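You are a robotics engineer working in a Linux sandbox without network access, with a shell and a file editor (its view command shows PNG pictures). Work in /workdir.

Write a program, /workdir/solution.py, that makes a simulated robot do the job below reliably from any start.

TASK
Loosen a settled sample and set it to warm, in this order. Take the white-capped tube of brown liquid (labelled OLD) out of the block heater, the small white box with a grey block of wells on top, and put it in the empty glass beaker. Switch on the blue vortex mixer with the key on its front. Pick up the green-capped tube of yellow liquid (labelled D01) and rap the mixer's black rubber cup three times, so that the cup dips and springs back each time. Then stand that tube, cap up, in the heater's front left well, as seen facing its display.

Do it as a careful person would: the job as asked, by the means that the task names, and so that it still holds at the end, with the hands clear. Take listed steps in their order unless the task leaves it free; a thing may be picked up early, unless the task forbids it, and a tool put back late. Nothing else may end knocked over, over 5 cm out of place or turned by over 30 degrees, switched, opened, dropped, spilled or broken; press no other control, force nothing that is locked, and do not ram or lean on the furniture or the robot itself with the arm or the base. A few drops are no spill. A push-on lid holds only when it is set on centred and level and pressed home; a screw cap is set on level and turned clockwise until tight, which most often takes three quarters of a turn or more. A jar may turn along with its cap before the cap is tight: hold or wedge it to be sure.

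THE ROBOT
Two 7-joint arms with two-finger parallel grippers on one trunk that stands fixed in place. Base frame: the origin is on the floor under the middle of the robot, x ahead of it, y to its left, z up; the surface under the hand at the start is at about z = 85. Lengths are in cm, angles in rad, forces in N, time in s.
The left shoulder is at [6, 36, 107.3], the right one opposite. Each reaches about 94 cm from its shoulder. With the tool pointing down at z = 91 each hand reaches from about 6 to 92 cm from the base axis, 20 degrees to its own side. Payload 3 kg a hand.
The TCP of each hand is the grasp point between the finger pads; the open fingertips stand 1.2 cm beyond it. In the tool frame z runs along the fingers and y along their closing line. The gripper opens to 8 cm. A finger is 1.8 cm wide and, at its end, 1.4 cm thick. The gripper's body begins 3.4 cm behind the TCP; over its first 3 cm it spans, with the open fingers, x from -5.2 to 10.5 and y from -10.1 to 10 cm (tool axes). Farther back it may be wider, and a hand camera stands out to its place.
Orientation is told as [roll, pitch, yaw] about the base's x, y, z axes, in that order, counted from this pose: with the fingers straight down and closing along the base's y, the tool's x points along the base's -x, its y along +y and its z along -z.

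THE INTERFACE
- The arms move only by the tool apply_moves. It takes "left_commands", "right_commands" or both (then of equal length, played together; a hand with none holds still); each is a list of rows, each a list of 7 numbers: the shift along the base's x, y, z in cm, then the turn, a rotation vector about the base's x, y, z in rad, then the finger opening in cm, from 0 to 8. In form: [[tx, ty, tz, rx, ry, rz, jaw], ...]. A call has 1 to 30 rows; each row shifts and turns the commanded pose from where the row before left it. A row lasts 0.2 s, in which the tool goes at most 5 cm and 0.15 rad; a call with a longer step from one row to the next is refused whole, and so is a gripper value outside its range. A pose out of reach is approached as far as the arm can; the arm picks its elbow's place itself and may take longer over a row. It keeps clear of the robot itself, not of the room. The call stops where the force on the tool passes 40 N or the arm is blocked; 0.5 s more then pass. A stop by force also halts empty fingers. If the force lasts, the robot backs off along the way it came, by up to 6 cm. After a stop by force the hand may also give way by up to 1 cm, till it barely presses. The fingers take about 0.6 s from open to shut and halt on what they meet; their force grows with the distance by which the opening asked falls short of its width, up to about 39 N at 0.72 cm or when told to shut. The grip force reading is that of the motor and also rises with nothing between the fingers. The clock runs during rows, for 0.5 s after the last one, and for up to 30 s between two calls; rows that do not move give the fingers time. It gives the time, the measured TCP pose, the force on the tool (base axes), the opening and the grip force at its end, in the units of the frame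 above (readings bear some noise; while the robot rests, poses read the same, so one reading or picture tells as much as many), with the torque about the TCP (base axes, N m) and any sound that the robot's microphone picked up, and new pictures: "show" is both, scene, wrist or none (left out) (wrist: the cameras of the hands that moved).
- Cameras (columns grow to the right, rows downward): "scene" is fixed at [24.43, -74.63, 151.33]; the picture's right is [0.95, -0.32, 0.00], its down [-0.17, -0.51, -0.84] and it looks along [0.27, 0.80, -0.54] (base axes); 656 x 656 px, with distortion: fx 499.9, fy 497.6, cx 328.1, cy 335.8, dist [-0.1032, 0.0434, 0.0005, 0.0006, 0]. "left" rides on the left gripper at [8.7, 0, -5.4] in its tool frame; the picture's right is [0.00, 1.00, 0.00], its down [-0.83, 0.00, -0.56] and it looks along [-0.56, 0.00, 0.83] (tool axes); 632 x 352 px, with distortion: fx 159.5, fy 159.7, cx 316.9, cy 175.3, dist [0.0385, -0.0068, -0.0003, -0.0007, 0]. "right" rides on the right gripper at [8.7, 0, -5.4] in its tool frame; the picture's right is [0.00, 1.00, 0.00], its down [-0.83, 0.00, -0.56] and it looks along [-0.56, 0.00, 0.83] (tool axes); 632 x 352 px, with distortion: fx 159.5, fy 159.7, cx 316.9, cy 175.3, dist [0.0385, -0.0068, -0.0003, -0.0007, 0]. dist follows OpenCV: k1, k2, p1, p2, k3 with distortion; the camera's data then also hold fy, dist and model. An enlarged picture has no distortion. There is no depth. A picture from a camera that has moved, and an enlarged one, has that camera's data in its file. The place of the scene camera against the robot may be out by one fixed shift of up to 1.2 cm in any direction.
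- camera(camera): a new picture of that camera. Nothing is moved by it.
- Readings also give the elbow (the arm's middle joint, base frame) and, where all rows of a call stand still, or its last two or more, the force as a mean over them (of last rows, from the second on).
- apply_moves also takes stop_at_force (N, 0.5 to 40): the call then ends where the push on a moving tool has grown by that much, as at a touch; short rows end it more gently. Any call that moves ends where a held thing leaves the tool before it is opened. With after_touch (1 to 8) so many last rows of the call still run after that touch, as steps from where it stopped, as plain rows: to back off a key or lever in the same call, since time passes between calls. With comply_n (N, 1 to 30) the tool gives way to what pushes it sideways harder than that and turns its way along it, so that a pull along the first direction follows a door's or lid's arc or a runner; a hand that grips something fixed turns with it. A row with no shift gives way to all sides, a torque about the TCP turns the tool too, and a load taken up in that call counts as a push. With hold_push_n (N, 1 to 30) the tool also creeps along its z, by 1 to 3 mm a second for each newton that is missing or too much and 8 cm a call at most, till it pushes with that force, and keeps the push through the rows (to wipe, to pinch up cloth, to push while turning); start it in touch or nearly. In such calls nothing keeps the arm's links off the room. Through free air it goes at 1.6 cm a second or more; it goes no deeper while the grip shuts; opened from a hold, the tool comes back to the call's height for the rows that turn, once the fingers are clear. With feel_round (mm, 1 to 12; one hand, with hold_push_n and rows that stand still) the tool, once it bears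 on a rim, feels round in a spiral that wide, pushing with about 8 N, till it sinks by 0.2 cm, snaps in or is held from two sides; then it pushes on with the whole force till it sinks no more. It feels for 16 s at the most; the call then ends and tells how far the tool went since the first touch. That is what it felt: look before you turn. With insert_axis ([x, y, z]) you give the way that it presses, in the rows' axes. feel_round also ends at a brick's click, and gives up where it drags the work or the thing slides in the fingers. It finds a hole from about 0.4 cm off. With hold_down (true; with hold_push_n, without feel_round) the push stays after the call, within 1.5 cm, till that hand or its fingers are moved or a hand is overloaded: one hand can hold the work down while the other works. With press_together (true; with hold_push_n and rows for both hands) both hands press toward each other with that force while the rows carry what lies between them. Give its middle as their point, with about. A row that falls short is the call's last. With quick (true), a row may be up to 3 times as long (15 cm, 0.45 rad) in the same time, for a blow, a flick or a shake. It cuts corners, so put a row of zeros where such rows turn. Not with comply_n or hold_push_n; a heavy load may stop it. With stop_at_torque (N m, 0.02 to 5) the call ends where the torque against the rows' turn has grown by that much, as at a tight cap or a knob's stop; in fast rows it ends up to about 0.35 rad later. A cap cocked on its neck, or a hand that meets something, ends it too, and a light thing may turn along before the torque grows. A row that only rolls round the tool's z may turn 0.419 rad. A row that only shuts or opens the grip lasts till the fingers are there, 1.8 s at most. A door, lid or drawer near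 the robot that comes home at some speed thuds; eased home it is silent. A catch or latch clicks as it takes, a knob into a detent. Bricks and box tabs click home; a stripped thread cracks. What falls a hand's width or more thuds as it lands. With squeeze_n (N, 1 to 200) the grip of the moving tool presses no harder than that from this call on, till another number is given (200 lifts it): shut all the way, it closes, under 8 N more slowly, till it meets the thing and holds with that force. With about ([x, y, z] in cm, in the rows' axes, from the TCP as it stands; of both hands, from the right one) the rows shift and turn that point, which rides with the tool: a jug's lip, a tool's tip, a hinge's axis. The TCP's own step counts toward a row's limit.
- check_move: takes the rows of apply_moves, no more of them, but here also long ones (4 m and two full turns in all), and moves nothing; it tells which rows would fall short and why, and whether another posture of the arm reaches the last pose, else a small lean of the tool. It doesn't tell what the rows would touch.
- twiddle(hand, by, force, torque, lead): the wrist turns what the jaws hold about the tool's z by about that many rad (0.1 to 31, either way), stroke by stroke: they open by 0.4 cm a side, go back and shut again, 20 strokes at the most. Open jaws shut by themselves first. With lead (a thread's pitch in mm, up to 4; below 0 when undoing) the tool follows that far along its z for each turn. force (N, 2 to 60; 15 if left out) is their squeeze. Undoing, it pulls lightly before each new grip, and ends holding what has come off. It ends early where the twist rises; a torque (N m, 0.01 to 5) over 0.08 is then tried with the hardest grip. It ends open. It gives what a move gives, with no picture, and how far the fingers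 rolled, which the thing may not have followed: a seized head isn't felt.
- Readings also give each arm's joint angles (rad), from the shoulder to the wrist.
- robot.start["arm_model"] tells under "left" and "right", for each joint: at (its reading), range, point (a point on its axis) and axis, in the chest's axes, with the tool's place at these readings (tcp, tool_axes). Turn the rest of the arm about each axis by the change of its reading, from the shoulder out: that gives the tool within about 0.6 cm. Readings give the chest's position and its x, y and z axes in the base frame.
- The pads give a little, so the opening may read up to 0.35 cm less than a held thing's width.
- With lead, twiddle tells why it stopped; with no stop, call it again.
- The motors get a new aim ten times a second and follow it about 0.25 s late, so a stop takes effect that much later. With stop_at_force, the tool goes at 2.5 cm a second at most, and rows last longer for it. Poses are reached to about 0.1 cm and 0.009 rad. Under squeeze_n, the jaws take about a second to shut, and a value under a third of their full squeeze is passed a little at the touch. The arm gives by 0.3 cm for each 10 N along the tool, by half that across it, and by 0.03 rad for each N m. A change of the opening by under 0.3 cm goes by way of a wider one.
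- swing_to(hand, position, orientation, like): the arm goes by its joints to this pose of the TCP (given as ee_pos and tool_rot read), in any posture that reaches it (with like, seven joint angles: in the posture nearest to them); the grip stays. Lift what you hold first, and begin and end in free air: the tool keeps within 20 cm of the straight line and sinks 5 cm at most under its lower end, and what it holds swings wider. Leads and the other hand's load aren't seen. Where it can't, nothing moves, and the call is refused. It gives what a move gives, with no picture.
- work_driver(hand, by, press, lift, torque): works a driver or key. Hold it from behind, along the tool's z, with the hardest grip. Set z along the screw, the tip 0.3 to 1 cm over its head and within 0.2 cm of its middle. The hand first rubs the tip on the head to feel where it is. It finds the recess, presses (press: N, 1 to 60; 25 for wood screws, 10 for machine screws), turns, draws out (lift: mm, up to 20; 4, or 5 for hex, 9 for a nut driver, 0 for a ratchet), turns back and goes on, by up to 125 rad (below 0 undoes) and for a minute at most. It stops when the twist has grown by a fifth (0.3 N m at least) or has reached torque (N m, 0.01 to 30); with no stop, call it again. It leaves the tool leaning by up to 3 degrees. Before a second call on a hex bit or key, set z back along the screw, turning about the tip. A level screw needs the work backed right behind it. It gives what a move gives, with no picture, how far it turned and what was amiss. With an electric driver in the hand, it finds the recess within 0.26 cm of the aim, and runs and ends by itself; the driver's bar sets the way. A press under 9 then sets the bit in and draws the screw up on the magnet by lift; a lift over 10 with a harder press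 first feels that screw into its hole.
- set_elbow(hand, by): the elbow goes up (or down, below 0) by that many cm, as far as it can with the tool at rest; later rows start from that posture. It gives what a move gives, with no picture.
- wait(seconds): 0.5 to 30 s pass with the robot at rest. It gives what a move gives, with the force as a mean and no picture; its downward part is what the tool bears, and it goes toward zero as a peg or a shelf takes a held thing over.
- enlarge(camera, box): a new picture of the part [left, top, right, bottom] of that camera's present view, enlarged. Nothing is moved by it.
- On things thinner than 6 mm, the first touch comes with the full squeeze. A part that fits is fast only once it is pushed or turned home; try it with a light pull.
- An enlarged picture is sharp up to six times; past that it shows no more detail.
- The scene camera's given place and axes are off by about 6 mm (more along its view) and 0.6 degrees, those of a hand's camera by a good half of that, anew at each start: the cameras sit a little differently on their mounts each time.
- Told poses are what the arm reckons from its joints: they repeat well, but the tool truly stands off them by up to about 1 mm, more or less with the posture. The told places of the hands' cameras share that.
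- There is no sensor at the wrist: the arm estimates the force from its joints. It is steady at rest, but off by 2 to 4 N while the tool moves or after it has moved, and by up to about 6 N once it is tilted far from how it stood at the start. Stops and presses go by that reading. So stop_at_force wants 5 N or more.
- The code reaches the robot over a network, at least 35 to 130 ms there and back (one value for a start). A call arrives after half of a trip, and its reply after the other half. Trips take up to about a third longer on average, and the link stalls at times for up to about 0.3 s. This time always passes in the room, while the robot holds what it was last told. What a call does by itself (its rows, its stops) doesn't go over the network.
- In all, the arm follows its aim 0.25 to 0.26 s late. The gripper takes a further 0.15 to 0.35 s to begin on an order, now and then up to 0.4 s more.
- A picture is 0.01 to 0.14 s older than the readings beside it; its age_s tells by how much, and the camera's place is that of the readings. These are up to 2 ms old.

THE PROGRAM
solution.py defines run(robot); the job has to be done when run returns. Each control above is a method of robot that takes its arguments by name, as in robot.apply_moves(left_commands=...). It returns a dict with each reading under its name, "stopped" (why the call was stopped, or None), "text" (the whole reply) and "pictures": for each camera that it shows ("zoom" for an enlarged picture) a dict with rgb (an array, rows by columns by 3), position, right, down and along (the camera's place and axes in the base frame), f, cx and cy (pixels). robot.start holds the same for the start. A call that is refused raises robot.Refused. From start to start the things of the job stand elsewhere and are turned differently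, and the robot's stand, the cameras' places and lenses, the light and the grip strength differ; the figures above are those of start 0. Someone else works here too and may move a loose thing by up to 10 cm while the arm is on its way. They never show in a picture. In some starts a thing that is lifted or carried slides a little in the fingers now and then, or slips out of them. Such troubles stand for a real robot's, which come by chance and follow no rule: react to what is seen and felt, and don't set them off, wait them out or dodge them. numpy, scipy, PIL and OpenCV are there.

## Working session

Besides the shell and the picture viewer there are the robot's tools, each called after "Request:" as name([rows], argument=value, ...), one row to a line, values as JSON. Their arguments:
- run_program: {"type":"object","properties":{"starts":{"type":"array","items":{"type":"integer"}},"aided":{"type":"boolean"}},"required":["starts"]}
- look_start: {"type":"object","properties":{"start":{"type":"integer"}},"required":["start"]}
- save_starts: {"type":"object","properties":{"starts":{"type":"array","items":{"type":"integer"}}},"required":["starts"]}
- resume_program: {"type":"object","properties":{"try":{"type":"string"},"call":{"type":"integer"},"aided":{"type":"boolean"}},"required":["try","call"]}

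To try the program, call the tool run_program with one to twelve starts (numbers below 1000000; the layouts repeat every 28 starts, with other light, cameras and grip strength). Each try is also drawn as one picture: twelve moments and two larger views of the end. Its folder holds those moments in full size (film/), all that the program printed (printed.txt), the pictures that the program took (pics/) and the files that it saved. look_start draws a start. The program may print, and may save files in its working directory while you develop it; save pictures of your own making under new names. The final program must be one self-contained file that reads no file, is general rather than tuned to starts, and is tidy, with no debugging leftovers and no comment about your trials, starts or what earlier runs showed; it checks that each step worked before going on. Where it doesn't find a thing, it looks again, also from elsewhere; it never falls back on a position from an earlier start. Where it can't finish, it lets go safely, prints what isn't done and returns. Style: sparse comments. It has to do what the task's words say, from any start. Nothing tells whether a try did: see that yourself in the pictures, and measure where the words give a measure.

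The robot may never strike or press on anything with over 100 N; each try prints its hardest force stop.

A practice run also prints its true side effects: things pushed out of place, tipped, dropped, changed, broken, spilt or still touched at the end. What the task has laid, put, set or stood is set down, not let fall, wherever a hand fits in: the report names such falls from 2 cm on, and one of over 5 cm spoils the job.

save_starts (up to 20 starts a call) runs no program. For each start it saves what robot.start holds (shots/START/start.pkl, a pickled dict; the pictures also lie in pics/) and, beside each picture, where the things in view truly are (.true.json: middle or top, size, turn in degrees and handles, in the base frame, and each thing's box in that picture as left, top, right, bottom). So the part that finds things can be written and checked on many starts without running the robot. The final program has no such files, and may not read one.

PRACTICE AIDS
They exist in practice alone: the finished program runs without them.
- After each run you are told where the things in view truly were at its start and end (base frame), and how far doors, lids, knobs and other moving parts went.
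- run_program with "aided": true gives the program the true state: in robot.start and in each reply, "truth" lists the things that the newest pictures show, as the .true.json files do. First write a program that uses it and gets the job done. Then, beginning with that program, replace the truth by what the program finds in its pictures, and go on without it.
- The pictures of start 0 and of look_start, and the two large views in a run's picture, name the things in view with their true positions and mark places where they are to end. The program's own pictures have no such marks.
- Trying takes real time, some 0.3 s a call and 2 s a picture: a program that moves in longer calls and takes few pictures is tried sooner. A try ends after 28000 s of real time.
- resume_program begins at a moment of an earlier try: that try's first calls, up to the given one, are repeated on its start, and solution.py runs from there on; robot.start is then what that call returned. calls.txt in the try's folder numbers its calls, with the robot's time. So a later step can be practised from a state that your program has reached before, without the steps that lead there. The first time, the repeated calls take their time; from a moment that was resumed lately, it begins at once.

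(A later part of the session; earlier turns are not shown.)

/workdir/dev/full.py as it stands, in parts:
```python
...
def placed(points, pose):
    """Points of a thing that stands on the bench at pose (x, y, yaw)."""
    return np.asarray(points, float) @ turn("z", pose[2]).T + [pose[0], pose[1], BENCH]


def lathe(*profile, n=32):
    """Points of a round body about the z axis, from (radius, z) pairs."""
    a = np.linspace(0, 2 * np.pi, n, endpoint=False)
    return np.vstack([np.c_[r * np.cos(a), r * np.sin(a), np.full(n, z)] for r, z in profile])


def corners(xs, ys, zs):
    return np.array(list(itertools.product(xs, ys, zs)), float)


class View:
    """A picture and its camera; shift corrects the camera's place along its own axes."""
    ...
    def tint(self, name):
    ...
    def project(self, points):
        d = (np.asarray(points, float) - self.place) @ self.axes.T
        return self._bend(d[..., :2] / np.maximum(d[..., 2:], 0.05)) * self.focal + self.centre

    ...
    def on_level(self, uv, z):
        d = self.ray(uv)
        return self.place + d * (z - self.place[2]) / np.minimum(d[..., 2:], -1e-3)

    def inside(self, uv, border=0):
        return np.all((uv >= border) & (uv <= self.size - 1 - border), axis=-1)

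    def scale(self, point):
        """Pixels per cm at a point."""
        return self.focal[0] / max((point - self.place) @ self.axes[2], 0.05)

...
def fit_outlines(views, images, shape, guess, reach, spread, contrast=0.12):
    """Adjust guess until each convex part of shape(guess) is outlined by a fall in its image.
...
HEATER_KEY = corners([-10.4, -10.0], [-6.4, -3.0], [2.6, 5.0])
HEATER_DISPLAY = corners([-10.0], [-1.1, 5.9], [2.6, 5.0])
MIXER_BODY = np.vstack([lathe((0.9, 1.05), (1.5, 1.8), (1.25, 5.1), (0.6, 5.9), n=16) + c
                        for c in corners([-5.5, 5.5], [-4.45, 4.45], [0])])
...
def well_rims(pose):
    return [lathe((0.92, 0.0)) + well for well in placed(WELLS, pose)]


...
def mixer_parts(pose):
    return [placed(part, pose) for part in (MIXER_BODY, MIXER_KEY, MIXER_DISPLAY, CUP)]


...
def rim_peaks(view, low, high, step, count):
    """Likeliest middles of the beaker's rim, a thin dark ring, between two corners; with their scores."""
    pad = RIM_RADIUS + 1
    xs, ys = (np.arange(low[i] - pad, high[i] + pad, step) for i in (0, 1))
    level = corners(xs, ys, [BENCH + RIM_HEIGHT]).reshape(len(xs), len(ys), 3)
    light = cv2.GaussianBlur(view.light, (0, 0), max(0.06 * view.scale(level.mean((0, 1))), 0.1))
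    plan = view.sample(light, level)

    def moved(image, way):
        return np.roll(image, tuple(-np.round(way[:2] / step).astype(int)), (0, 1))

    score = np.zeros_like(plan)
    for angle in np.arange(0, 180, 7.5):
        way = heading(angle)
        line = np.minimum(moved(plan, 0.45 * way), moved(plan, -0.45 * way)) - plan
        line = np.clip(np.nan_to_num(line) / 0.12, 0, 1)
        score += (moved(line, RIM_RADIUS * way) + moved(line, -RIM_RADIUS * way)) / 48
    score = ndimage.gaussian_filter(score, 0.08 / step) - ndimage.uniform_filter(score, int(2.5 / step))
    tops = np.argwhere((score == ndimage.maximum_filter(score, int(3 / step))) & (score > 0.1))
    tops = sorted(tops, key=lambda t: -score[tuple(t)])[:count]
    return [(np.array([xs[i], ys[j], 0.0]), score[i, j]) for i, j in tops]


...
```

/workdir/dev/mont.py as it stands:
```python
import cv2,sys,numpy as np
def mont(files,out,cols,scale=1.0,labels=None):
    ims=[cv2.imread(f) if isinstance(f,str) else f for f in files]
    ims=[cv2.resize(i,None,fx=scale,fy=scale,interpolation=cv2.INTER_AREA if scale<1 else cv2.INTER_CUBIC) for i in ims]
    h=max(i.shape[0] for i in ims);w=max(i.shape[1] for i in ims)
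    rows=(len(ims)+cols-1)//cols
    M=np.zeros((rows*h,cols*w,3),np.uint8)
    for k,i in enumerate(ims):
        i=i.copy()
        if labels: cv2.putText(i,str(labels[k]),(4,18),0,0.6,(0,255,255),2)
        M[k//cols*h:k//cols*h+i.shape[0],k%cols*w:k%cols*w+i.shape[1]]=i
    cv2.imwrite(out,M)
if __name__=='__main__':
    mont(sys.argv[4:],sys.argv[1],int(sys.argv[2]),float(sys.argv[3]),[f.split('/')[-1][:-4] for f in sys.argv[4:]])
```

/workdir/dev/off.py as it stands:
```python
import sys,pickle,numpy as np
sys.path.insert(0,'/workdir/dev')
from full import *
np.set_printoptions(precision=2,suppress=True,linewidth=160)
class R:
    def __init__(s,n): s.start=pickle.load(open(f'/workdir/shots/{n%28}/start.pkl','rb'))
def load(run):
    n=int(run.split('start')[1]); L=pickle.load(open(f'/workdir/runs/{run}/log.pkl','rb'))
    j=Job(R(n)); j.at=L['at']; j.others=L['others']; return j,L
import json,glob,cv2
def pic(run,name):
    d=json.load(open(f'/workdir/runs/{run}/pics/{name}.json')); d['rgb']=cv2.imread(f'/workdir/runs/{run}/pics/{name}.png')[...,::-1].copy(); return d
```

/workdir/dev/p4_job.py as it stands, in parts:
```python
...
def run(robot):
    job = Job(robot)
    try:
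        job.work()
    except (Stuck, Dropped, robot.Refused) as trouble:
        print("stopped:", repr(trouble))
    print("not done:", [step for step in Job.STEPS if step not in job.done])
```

View /workdir/dev/m.png

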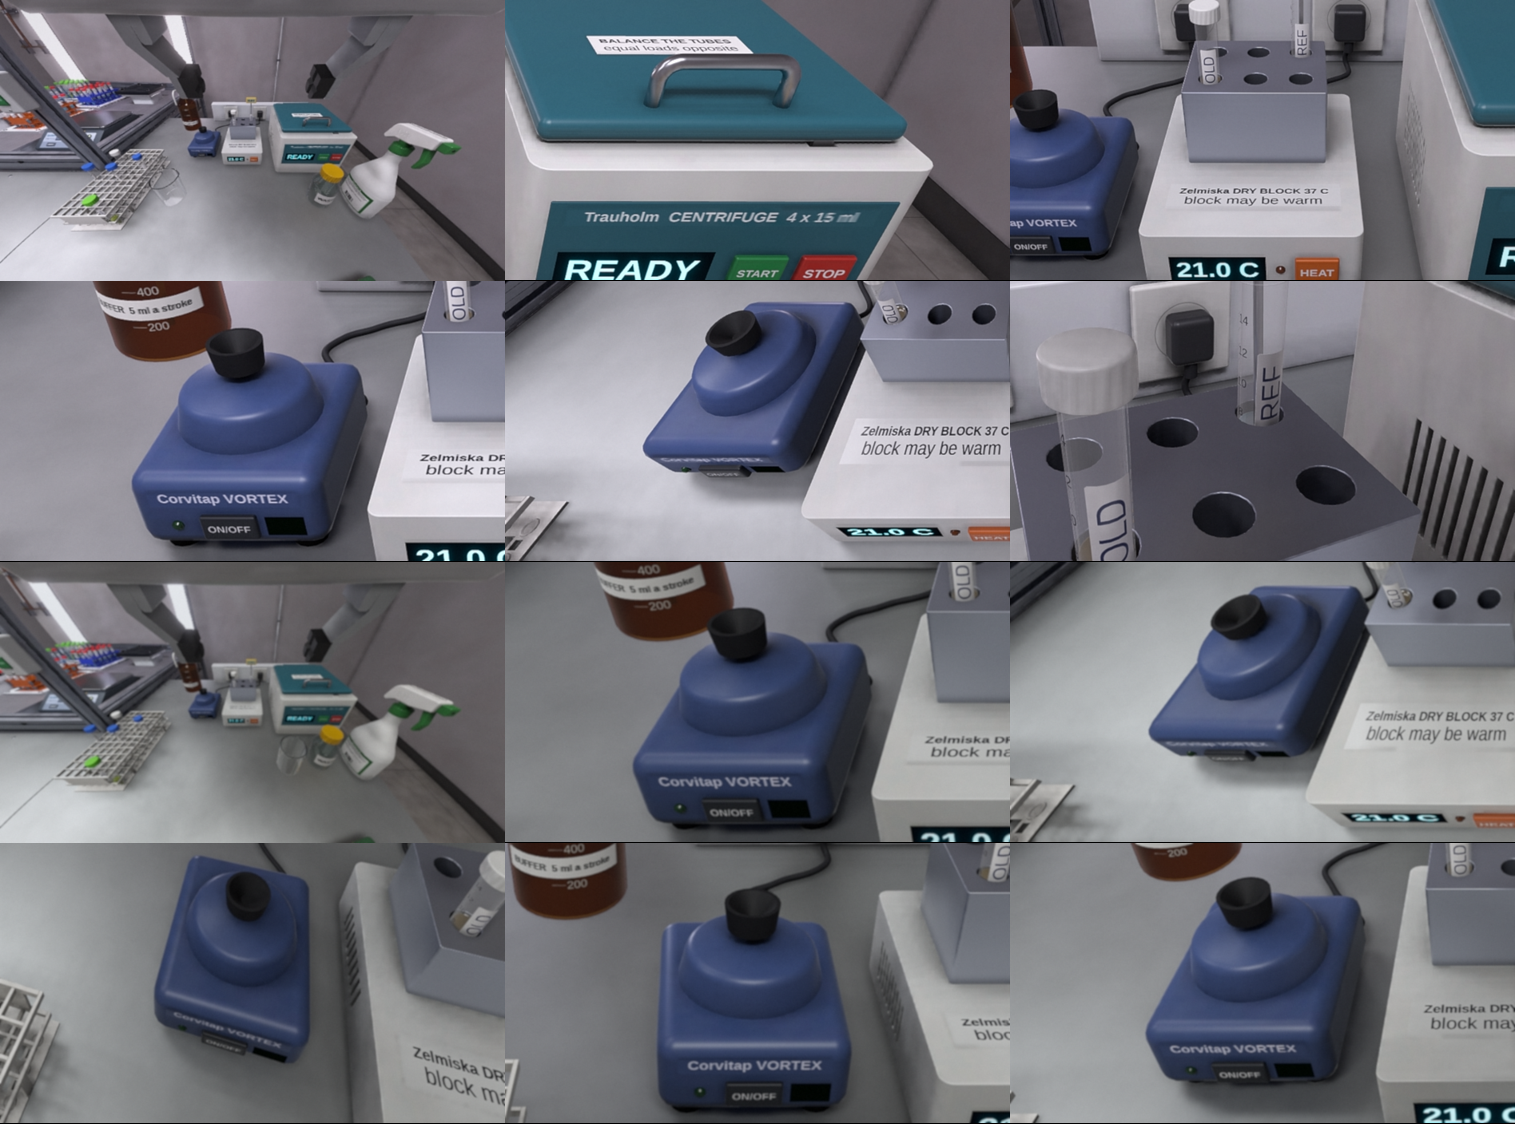

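```bash
cd /workdir; cat dev/viz.py | head -30; cat >> dev/off.py <<'E'
import os
def truth0(n):
    T={}
    for f in glob.glob(f'/workdir/shots/{n%28}/pics/*.true.json')+glob.glob(f'/workdir/shots/{n%28}/*.true.json'):
        d=json.load(open(f))
        for t in (d if isinstance(d,list) else d.get('things',[])): T.setdefault(t['name'],t)
    return T
OFF={2:(5,15),27:(5,15),8:(0,-5),18:(0,-5),23:(0,-5),26:(0,-5),10:(5,5),21:(5,5),11:(0,10),13:(0,10),19:(5,0),20:(0,20),24:(15,15)}
def true_at(run):
    d=np.array([*OFF.get(int(run.split('start')[1])%28,(0,0)),0.0])
    return dict(heater=d+[77,-26,0],mixer=d+[78,-8.5,0],tube=d+[46.1,5.8,0])
def shots(run):
    """(log entry, View) for each picture that the program took"""
    L=pickle.load(open(f'/workdir/runs/{run}/log.pkl','rb'))
    fs=[f for f in sorted(glob.glob(f'/workdir/runs/{run}/pics/*.png')) if not os.path.basename(f).startswith('000')]
    assert len(fs)==len(L['log']),(len(fs),len(L['log']))
    for f,e in zip(fs,L['log']):
        p=dict(e['pic']); p['rgb']=cv2.imread(f)[...,::-1].copy(); e['file']=os.path.basename(f)[:-4]
        yield e,View(p,L['shift'][e['cam']])
def overlay(v,parts,k=1,gain=1.0,label=''):
    im=cv2.resize(np.clip(v.picture['rgb']*gain,0,255).astype(np.uint8)[...,::-1],None,fx=k,fy=k,interpolation=cv2.INTER_CUBIC).copy()
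    for p in parts:
        uv=(v.project(p)+0.5)*k-0.5
        cv2.polylines(im,[np.round(cv2.convexHull(uv.astype(np.float32))*8).astype(np.int32)],True,(0,0,255),1,cv2.LINE_AA,3)
    im=im[::-1,::-1].copy(); cv2.putText(im,label,(4,18),0,0.6,(0,255,255),2); return im
from mont import mont
E
cat > dev/t.py <<'E'
from off import *
ims=[]
for r,names in (('010_start0',('017_zoom','018_zoom','051_zoom')),('011_start5',('017_zoom','024_zoom')),('011_start7',('028_zoom','031_zoom','016_zoom'))):
    T=true_at(r)
    for e,v in shots(r):
        if e['file'] in names:
            h=T['heater']
            ims.append(overlay(v,mixer_parts(T['mixer'])+well_rims(h)+[placed(HEATER_KEY,h),placed(HEATER_DISPLAY,h),placed(corners([-1.2,7.8],[-5.5,5.5],[7.2,13.5]),h)],1.2,1.3,r+e['file']))
mont(ims,'m.png',2)
E
cd dev; python3 t.py; ls ../shots/0 ../shots/0/pics
```

```text
import cv2,numpy as np
from mont import mont
def draw(v,parts,col=(0,0,255),im=None,flip=True):
    if im is None: im=np.ascontiguousarray(v.picture['rgb'][:,:,::-1]).copy()
    for p in parts:
        h=cv2.convexHull(np.clip(v.project(p),-3000,3000).astype(np.float32))
        cv2.polylines(im,[(h*16).astype(np.int32)],True,col,1,cv2.LINE_AA,4)
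    return im
def heat(im,lo,hi): return cv2.cvtColor(np.clip((im-lo)/(hi-lo)*255,0,255).astype(np.uint8),cv2.COLOR_GRAY2BGR)
../shots/0:
pics
start.pkl

../shots/0/pics:
000_left.json
000_left.png
000_left.true.json
000_right.json
000_right.png
000_right.true.json
000_scene.json
000_scene.png
000_scene.true.json
```

View /workdir/dev/m.png

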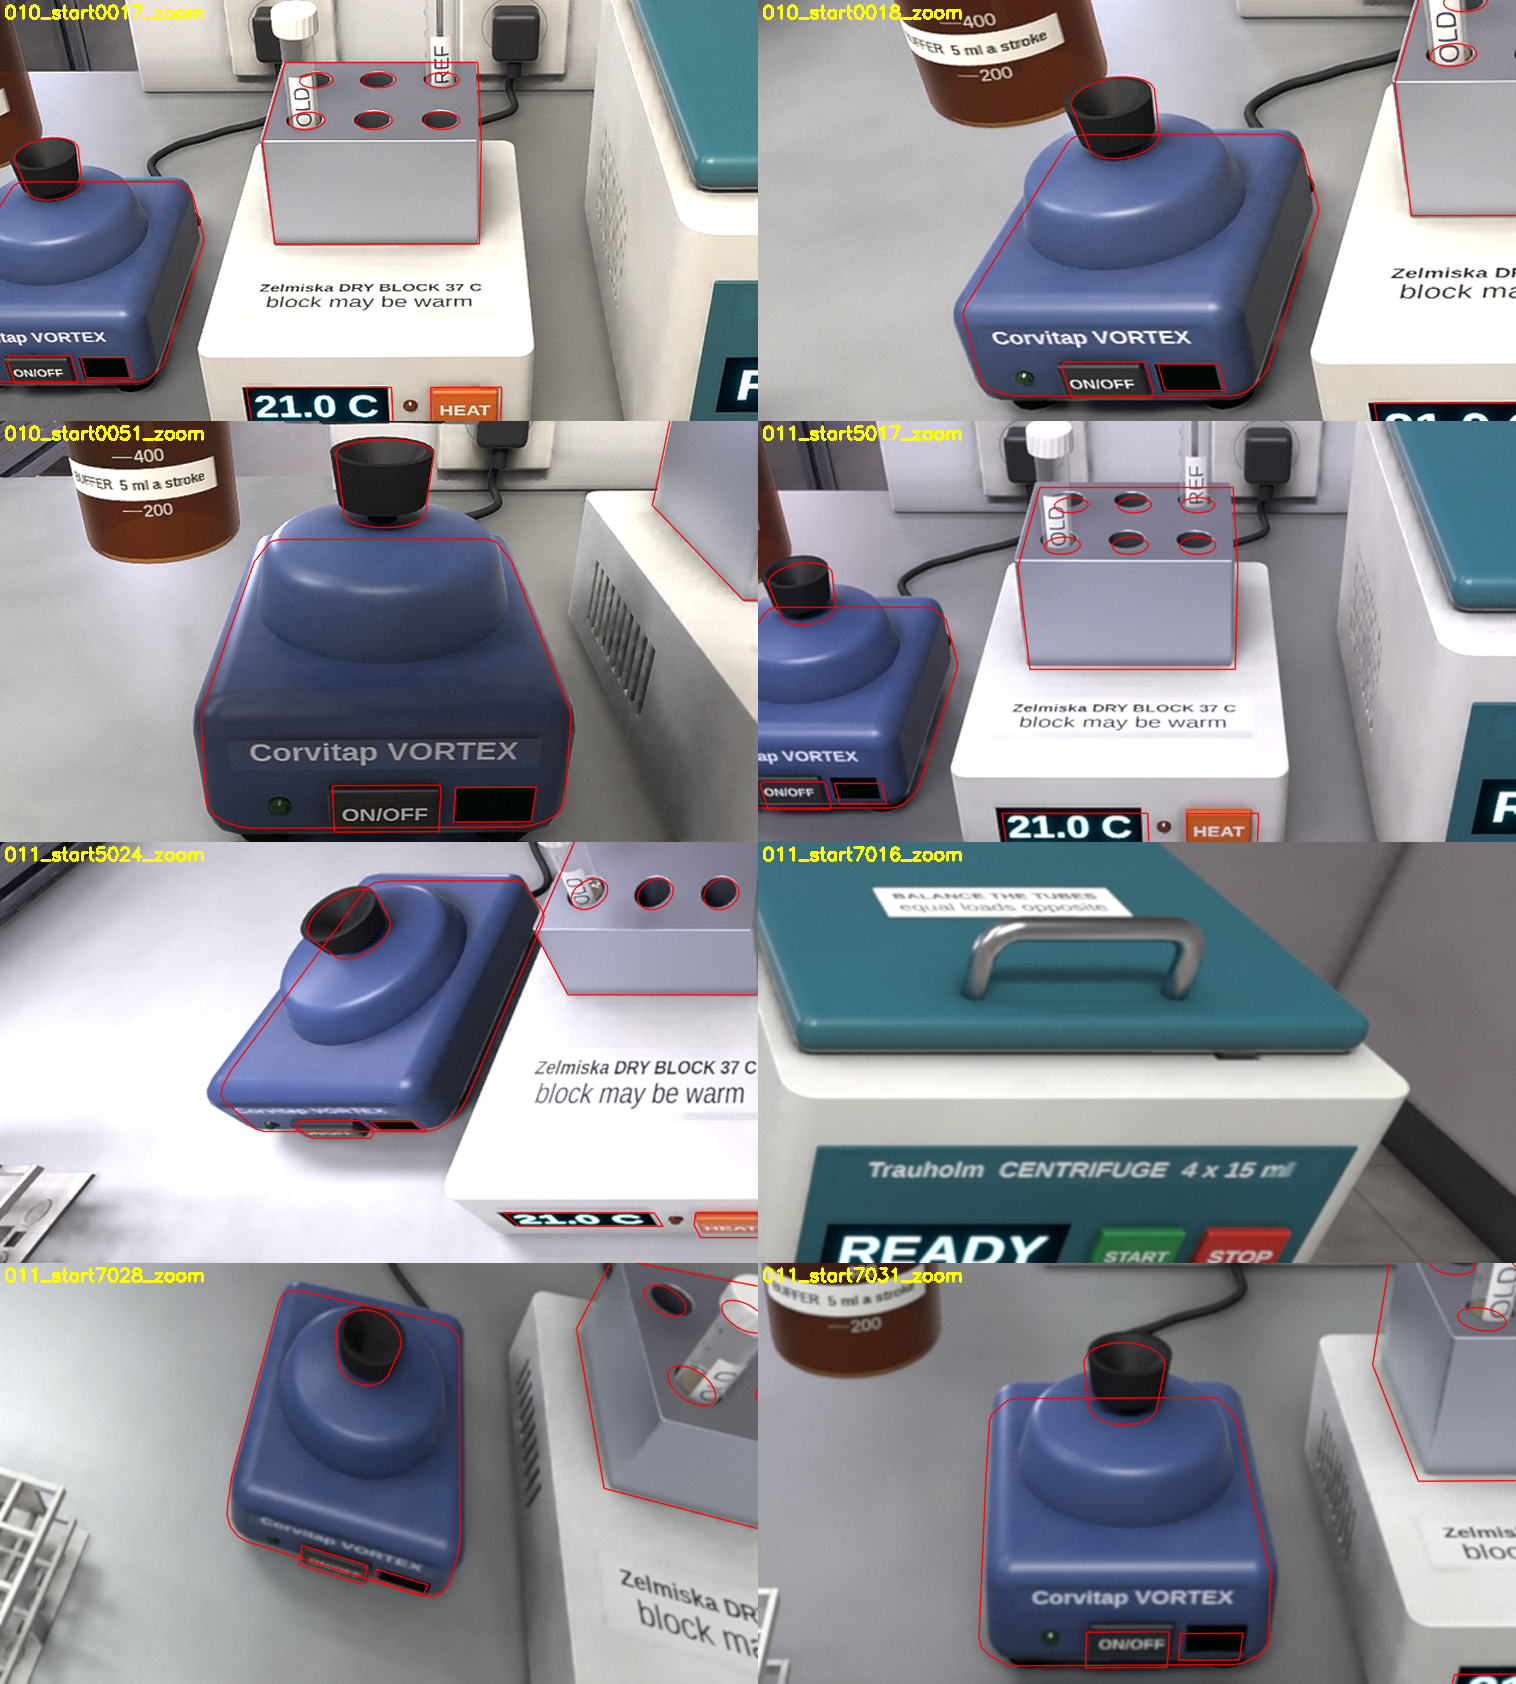

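```bash
cd /workdir; cat > dev/t.py <<'E'
from off import *
V=[]
for r in sorted(os.listdir('../runs')):
    if not r.startswith(('010','011')): continue
    T=true_at(r)
    for e,v in shots(r):
        uv=v.project(placed(MIXER_BODY,T['mixer']))
        if 'zoom' in e['file'] and v.inside(uv).mean()>0.9 and v.scale(placed((0,0,5),T['mixer']))>14: V.append((r,e,v,T['mixer']))
print(len(V))
V=V[::2]
def model(q):
    body=np.vstack([lathe((q[0],q[1]),(q[2],1.7),(q[3],q[4]),(q[5],q[6]),n=16)+c for c in corners([-q[7],q[7]],[-q[8],q[8]],[0])]+[lathe((q[9],q[10]),(q[11],q[12]))])
    return [body,corners([-7.3,-7.0],[-q[13],q[13]],[q[14],q[15]]),corners([-7.0],[q[16],q[17]],[q[18],q[19]]),lathe((q[20],q[21]),(q[22],q[23]))]
q0=np.array([0.9,1.05,1.5,1.5,5.2,0.9,5.9,5.5,4.45,4.0,7.9,3.0,8.7,1.62,1.8,3.45,-4.55,-2.1,1.9,3.35,1.4,9.5,1.62,11.55])
views=[v for _,_,v,_ in V for _ in range(4)]
images=[i for _,_,v,_ in V for i in (v.tint('blue'),-v.tint('blue'),v.tint('black'),v.tint('black'))]
def shape(x):
    m=model(x[:24]); out=[]
    for k,(_,_,v,p) in enumerate(V):
        d=x[24+2*k]*v.axes[0]+x[25+2*k]*v.axes[1]
        out+=[placed(a,p)+d for a in m]
    return out
x=np.r_[q0,np.zeros(2*len(V))]
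for it in range(2):
    x,share=fit_outlines(views,images,shape,x,0.6,np.r_[np.full(24,0.15),np.full(2*len(V),0.3)],0.06)
    print(x[:24]); print(share.reshape(-1,4).T)
S=shape(x); mont([overlay(V[k][2],S[4*k:4*k+4],0.8,1.3) for k in range(0,len(V),2)][:6],'m.png',3)
E
cd dev; time python3 t.py
```

```text
27
[ 0.47  1.13  0.99  1.05  5.57  0.84  5.82  5.9   4.66  4.    7.9   3.32  8.94  1.65  1.77  3.58 -4.52 -2.19  2.02  3.41  1.35  9.53  1.7  11.7 ]
[[0.5  0.25 0.44 0.6  0.56 0.65 0.6  0.58 0.83 0.83 0.81 0.48 0.54 0.75]
 [0.88 0.   0.92 0.88 0.62 0.56 0.67 0.9  0.96 0.48 0.96 0.94 0.58 0.94]
 [1.   0.38 1.   1.   1.   1.   1.   1.   1.   1.   1.   1.   1.   1.  ]
 [0.94 0.   0.75 0.98 0.71 0.92 0.98 0.92 0.88 0.83 0.9  0.94 0.94 0.9 ]]
[ 0.45  1.13  0.97  1.04  5.58  0.83  5.81  5.92  4.67  4.    7.9   3.31  8.95  1.65  1.77  3.58 -4.52 -2.19  2.03  3.41  1.34  9.53  1.7  11.7 ]
[[0.52 0.23 0.44 0.58 0.56 0.65 0.6  0.56 0.81 0.83 0.81 0.46 0.54 0.75]
 [0.88 0.   0.9  0.88 0.62 0.56 0.67 0.9  0.96 0.48 0.96 0.94 0.58 0.94]
 [1.   0.4  1.   1.   1.   1.   1.   1.   1.   1.   1.   1.   1.   1.  ]
 [0.94 0.   0.75 0.98 0.71 0.92 0.98 0.92 0.88 0.83 0.9  0.94 0.94 0.9 ]]
real	0m15.635s
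user	0m23.728s
sys	0m0.251s
```

View /workdir/dev/m.png

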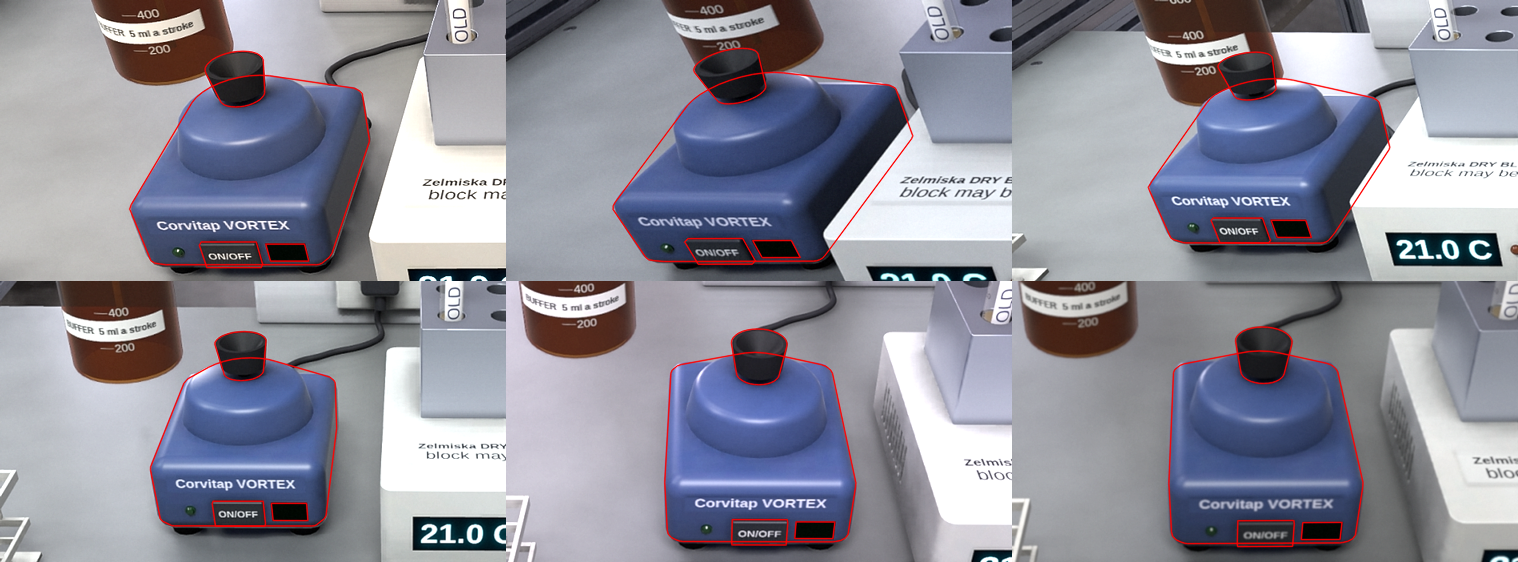

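```bash
cd /workdir; grep -c . runs/011_start20/log.txt; grep -E "fit_beaker|fit_mixer|fit_cap|fit_wells|plan" runs/011_start20/log.txt | cut -c1-100 | uniq -c | head -50; echo; grep -E "fit_beaker|plan" runs/011_start24/log.txt | cut -c1-100; sed -n '/reach into the beaker/,$p' runs/011_start21/log.txt | cut -c1-200 | sed "s/'//g"
```

```text
135
      1     fit_wells -> None
      1     fit_wells -> [77.5, -5.77, 0.03] [0.0, 1.0, 1.0, 1.0, 1.0, 0.0]
      3     fit_mixer -> None
      1     fit_mixer -> [78.28, 11.62, -0.64]
      1     plan carry the OLD tube 3.91 left [-0.82, 0.0, -0.57] -27.82
      1     fit_wells -> [77.04, -5.97, -0.17] [0.0, 1.0, 1.0, 1.0, 0.0, 0.0]
      1     plan reach into the beaker 2.66 -57.21
      1     fit_beaker -> None
      1     plan reach into the beaker 2.61 -47.38
      1     fit_beaker -> None
      1     plan reach into the beaker 2.61 -47.38
      1     fit_beaker -> None
      1     plan reach into the beaker 2.61 -47.38
      1     fit_beaker -> None
      1     plan reach into the beaker 2.61 -47.38
      1     fit_beaker -> None
      1     plan reach into the beaker 2.61 -47.38
      1     fit_beaker -> None
      1     plan reach into the beaker 2.61 -47.38
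      1     fit_beaker -> None
      1     plan reach into the beaker 2.61 -47.37
      1     fit_beaker -> [57.0, -19.43, 0.0]

    plan carry the OLD tube 8.5 right [-0.82, 0.0, -0.57] -1.75
    plan reach into the beaker 2.61 16.83
    fit_beaker -> [62.94, -18.86, 0.0]
    plan reach into the beaker 0.01 37.81
31 39.0 r [go, travel] 13 [50.38, -1.41, 105.82] F [0.7, -0.3, -1.5] o 1.58 25.7   []
32 enlarge [zoom, put_in_beaker, work]
    fit_beaker -> [50.52, -1.85, 0.0]
33 39.9 r [go, put_in_beaker] 1 [50.6, -1.85, 105.73] F [-1.0, 0.8, -0.6] o 1.58 25.0   []
34 41.7 r [go, put_in_beaker] 6 [50.5, -1.88, 97.25] F [-0.4, 1.2, 1.0] o 1.58 25.4   []
35 42.9 r [push, lower, put_in_beaker] 3 [50.53, -1.91, 97.28] F [-1.5, -0.3, -0.5] o 1.58 25.1   []
36 44.9 r [lower, put_in_beaker] 6 [50.64, -1.84, 94.96] F [0.0, -0.6, 4.7] o 1.58 24.9   []
37 46.6 r [grip, put_in_beaker, work] 1 [50.63, -1.82, 94.95] F [-0.8, 0.6, -0.9] o 2.48 0.1   []
38 47.8 r [go, put_in_beaker] 3 [50.54, -1.83, 96.85] F [-0.8, 0.2, -2.9] o 2.48 0.1   []
39 48.6 r [go, put_in_beaker] 1 [50.71, -1.8, 97.18] F [-0.8, 0.6, -1.7] o 2.48 0.2   []
40 49.6 r [grip, put_in_beaker, work] 1 [50.71, -1.8, 97.18] F [-0.7, 0.6, -1.4] o 3.97 0.1   []
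41 51.2 r [go, put_in_beaker] 5 [50.6, -1.82, 106.2] F [-1.2, 0.5, -1.4] o 3.97 0.0   []
42 enlarge [zoom, put_in_beaker, work]
at {heater: array([ 81.59913775, -20.97468356,   0.48111531]), mixer: array([82.60972674, -3.26109859, -0.83290305]), tube: array([50.86564718, 11.47556294,  0.        ]), beaker: array([50.52
```

```bash
cd /workdir; cat > dev/t.py <<'E'
from off import *
ims=[]
for r in ('011_start20','011_start24','011_start4','011_start21'):
    S=[(e,v) for e,v in shots(r) if 'put_in_beaker' in e['who'][:2]]
    for e,v in (S[:2]+S[-2:] if r=='011_start20' else S):
        b=[t for t in e['truth'] if 'beaker' in t['name']][0]; c=np.array(b['middle'])*[1,1,0]
        print(r,e['file'],c,rim_peaks(v,c-3,c+3,0.06,1))
        ims.append(overlay(v,[],0.6,1.0,r+e['file']))
mont(ims,'m.png',4)
E
cd dev; python3 t.py
```

```text
Traceback (most recent call last):
  File "/workdir/dev/t.py", line 6, in <module>
    b=[t for t in e['truth'] if 'beaker' in t['name']][0]; c=np.array(b['middle'])*[1,1,0]
                                                                      ~^^^^^^^^^^
KeyError: 'middle'
```

View /workdir/dev/m.png

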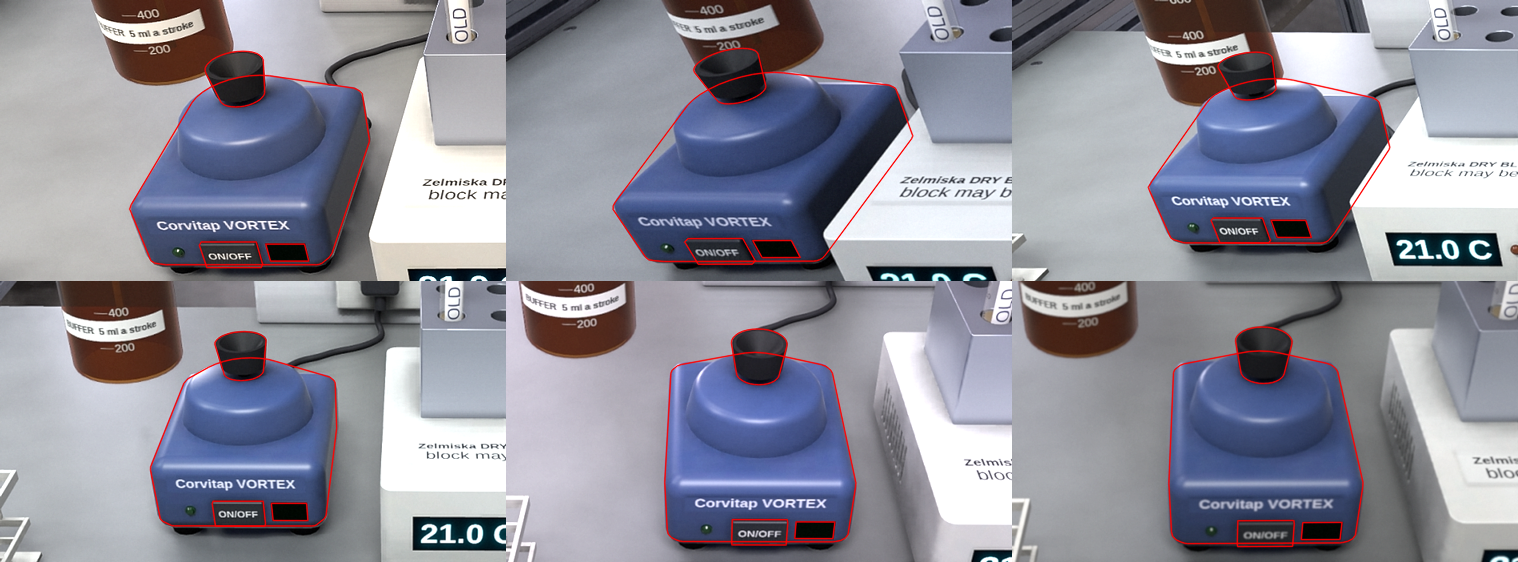

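```bash
cd /workdir; cat > dev/t.py <<'E'
from off import *
ims=[]
B={'011_start20':(56.9,-19.6),'011_start24':(63.2,-18.8),'011_start4':(54.8,-38.7),'011_start21':(50.8,-1.6)}
for r in B:
    S=[(e,v) for e,v in shots(r) if 'put_in_beaker' in e['who'][:2]]
    for e,v in (S[:2]+S[-2:] if r=='011_start20' else S):
        c=np.array([*B[r],0])
        print(r,e['file'],c,rim_peaks(v,c-3,c+3,0.06,1))
        ims.append(overlay(v,[],0.6,1.0,r+e['file']))
print(e['truth'][:3])
mont(ims,'m.png',4)
E
cd dev; python3 t.py
```

```text
011_start20 045_zoom [ 56.9 -19.6   0. ] [(array([ 57.09, -19.41,   0.  ]), np.float32(0.27892542))]
011_start20 053_zoom [ 56.9 -19.6   0. ] [(array([ 57.09, -19.47,   0.  ]), np.float32(0.34579396))]
011_start20 106_zoom [ 56.9 -19.6   0. ] [(array([ 57.03, -19.47,   0.  ]), np.float32(0.3581373))]
011_start20 116_zoom [ 56.9 -19.6   0. ] [(array([ 57.09, -19.41,   0.  ]), np.float32(0.30788416))]
011_start24 060_zoom [ 63.2 -18.8   0. ] [(array([ 62.97, -18.85,   0.  ]), np.float32(0.40984464))]
011_start24 071_zoom [ 63.2 -18.8   0. ] [(array([ 62.91, -18.85,   0.  ]), np.float32(0.39703396))]
011_start4 038_zoom [ 54.8 -38.7   0. ] [(array([ 54.81, -38.81,   0.  ]), np.float32(0.54107016))]
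011_start4 049_zoom [ 54.8 -38.7   0. ] [(array([ 54.63, -38.75,   0.  ]), np.float32(0.5472141))]
011_start21 038_zoom [50.8 -1.6  0. ] [(array([50.51, -1.89,  0.  ]), np.float32(0.54646224))]
011_start21 050_zoom [50.8 -1.6  0. ] [(array([50.57, -1.83,  0.  ]), np.float32(0.4660902))]
[{'name': 'waste tube', 'centre': [50.0, -2.2, 90.9], 'size': [1.7, 1.7, 11.8], 'yaw': -77.0, 'tilt': 23, 'foot_top_z': [85.0, 96.8]}, {'name': 'lab beaker', 'centre': [50.8, -1.6, 89.7], 'size': [7.5, 7.1, 9.5], 'yaw': -84.0, 'tilt': 0, 'foot_top_z': [85.0, 94.5]}, {'name': 'vortex mixer key', 'centre': [75.9, -3.5, 87.6], 'handles': [[75.6, -3.5, 87.6]], 'moves': 'slides', 'axis': [1.0, 0.0, 0.0], 'now': -0.0, 'shut_open': [0.0, 0.2]}]
```

View /workdir/dev/m.png

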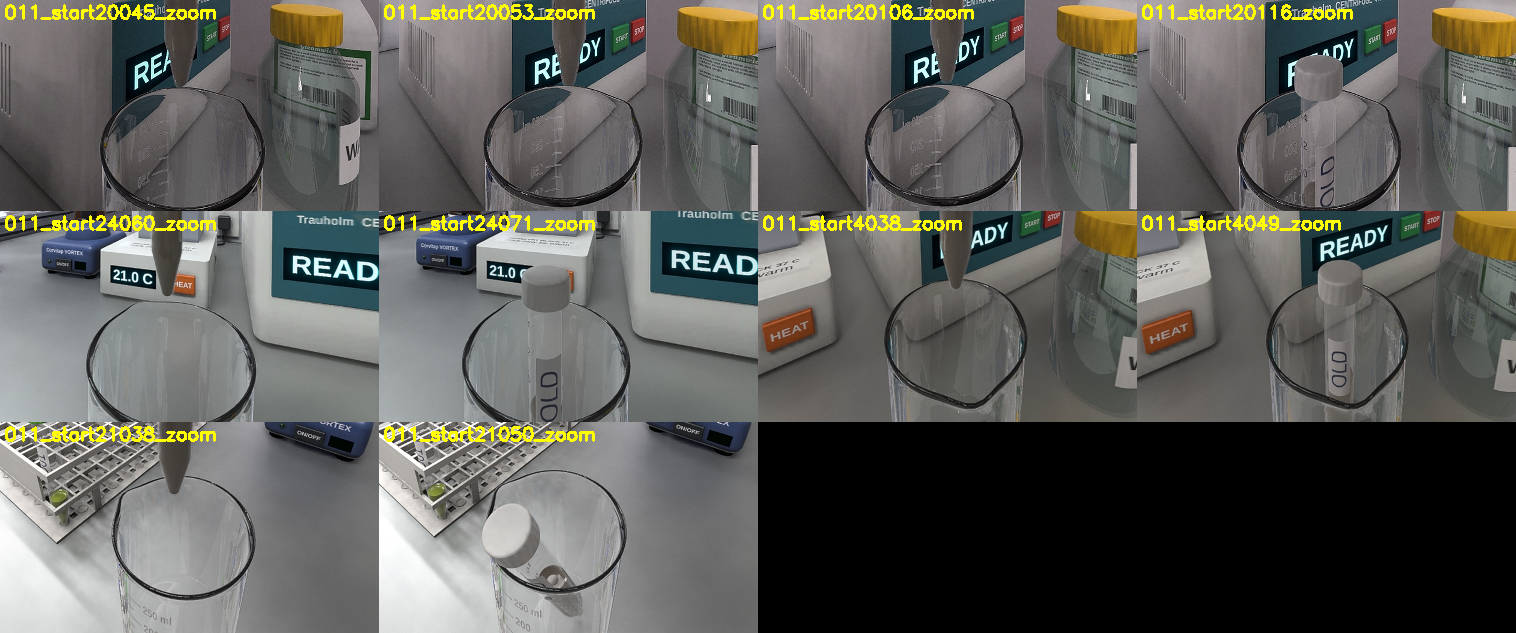

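```bash
cd /workdir; cat >> dev/off.py <<'E'
def tr(e,name):
    m=[t for t in (e['truth'] or []) if t['name']==name]
    return m[0] if m else None
E
cat > dev/t.py <<'E'
from off import *
import full,inspect
src=inspect.getsource(full.rim_peaks)
P=[];N=[]
for r in sorted(os.listdir('../runs')):
    if not r.startswith(('010','011')): continue
    for e,v in shots(r):
        if 'zoom' not in e['file']: continue
        b=tr(e,'lab beaker'); c=np.array(b['centre'])*[1,1,0]
        ring=placed(lathe((3.4,9.4)),c)
        if v.inside(v.project(ring)).all() and ((ring-v.place)@v.axes[2]).min()>0: P.append((v,c))
        else:
            c=v.on_level(v.centre if v.inside(v.centre) else v.size/2,94.4)*[1,1,0]
            c=v.on_level(v.size/2,94.4)*[1,1,0]
            if v.inside(v.project(placed(lathe((3.4,9.4)),c))).all() and c[0]<100: N.append((v,c))
print(len(P),len(N))
for sc,gap,bl in ((0.12,0.45,0.06),(0.25,0.45,0.06),(0.4,0.45,0.06),(0.25,0.3,0.04),(0.25,0.6,0.08),(0.12,0.3,0.04)):
    exec(src.replace('/ 0.12','/ %f'%sc).replace('0.45','%f'%gap).replace('0.06 * view','%f * view'%bl).replace('score > 0.1','score > 0.0'),full.__dict__)
    f=lambda L:np.sort([full.rim_peaks(v,c-3,c+3,0.06,1)[0][1] for v,c in L])
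    print(sc,gap,bl,f(P)[:14],f(N)[-6:])
E
cd dev; python3 t.py
```

```text
34 77
0.12 0.45 0.06 [0.28 0.3  0.3  0.31 0.31 0.32 0.33 0.33 0.35 0.36 0.4  0.4  0.41 0.44] [0.23 0.23 0.23 0.24 0.25 0.27]
0.25 0.45 0.06 [0.27 0.29 0.3  0.3  0.3  0.31 0.32 0.32 0.33 0.34 0.37 0.38 0.38 0.42] [0.16 0.17 0.19 0.2  0.21 0.23]
0.4 0.45 0.06 [0.25 0.26 0.27 0.27 0.28 0.28 0.29 0.3  0.3  0.32 0.34 0.35 0.35 0.39] [0.14 0.14 0.15 0.16 0.2  0.21]
0.25 0.3 0.04 [0.28 0.28 0.28 0.29 0.29 0.3  0.3  0.34 0.34 0.36 0.36 0.36 0.37 0.39] [0.13 0.13 0.13 0.14 0.16 0.17]
0.25 0.6 0.08 [0.27 0.28 0.28 0.29 0.29 0.3  0.31 0.32 0.32 0.33 0.36 0.37 0.38 0.42] [0.2  0.2  0.21 0.24 0.24 0.26]
0.12 0.3 0.04 [0.28 0.28 0.29 0.29 0.3  0.31 0.32 0.35 0.35 0.37 0.37 0.37 0.39 0.41] [0.17 0.17 0.17 0.17 0.18 0.2 ]
```

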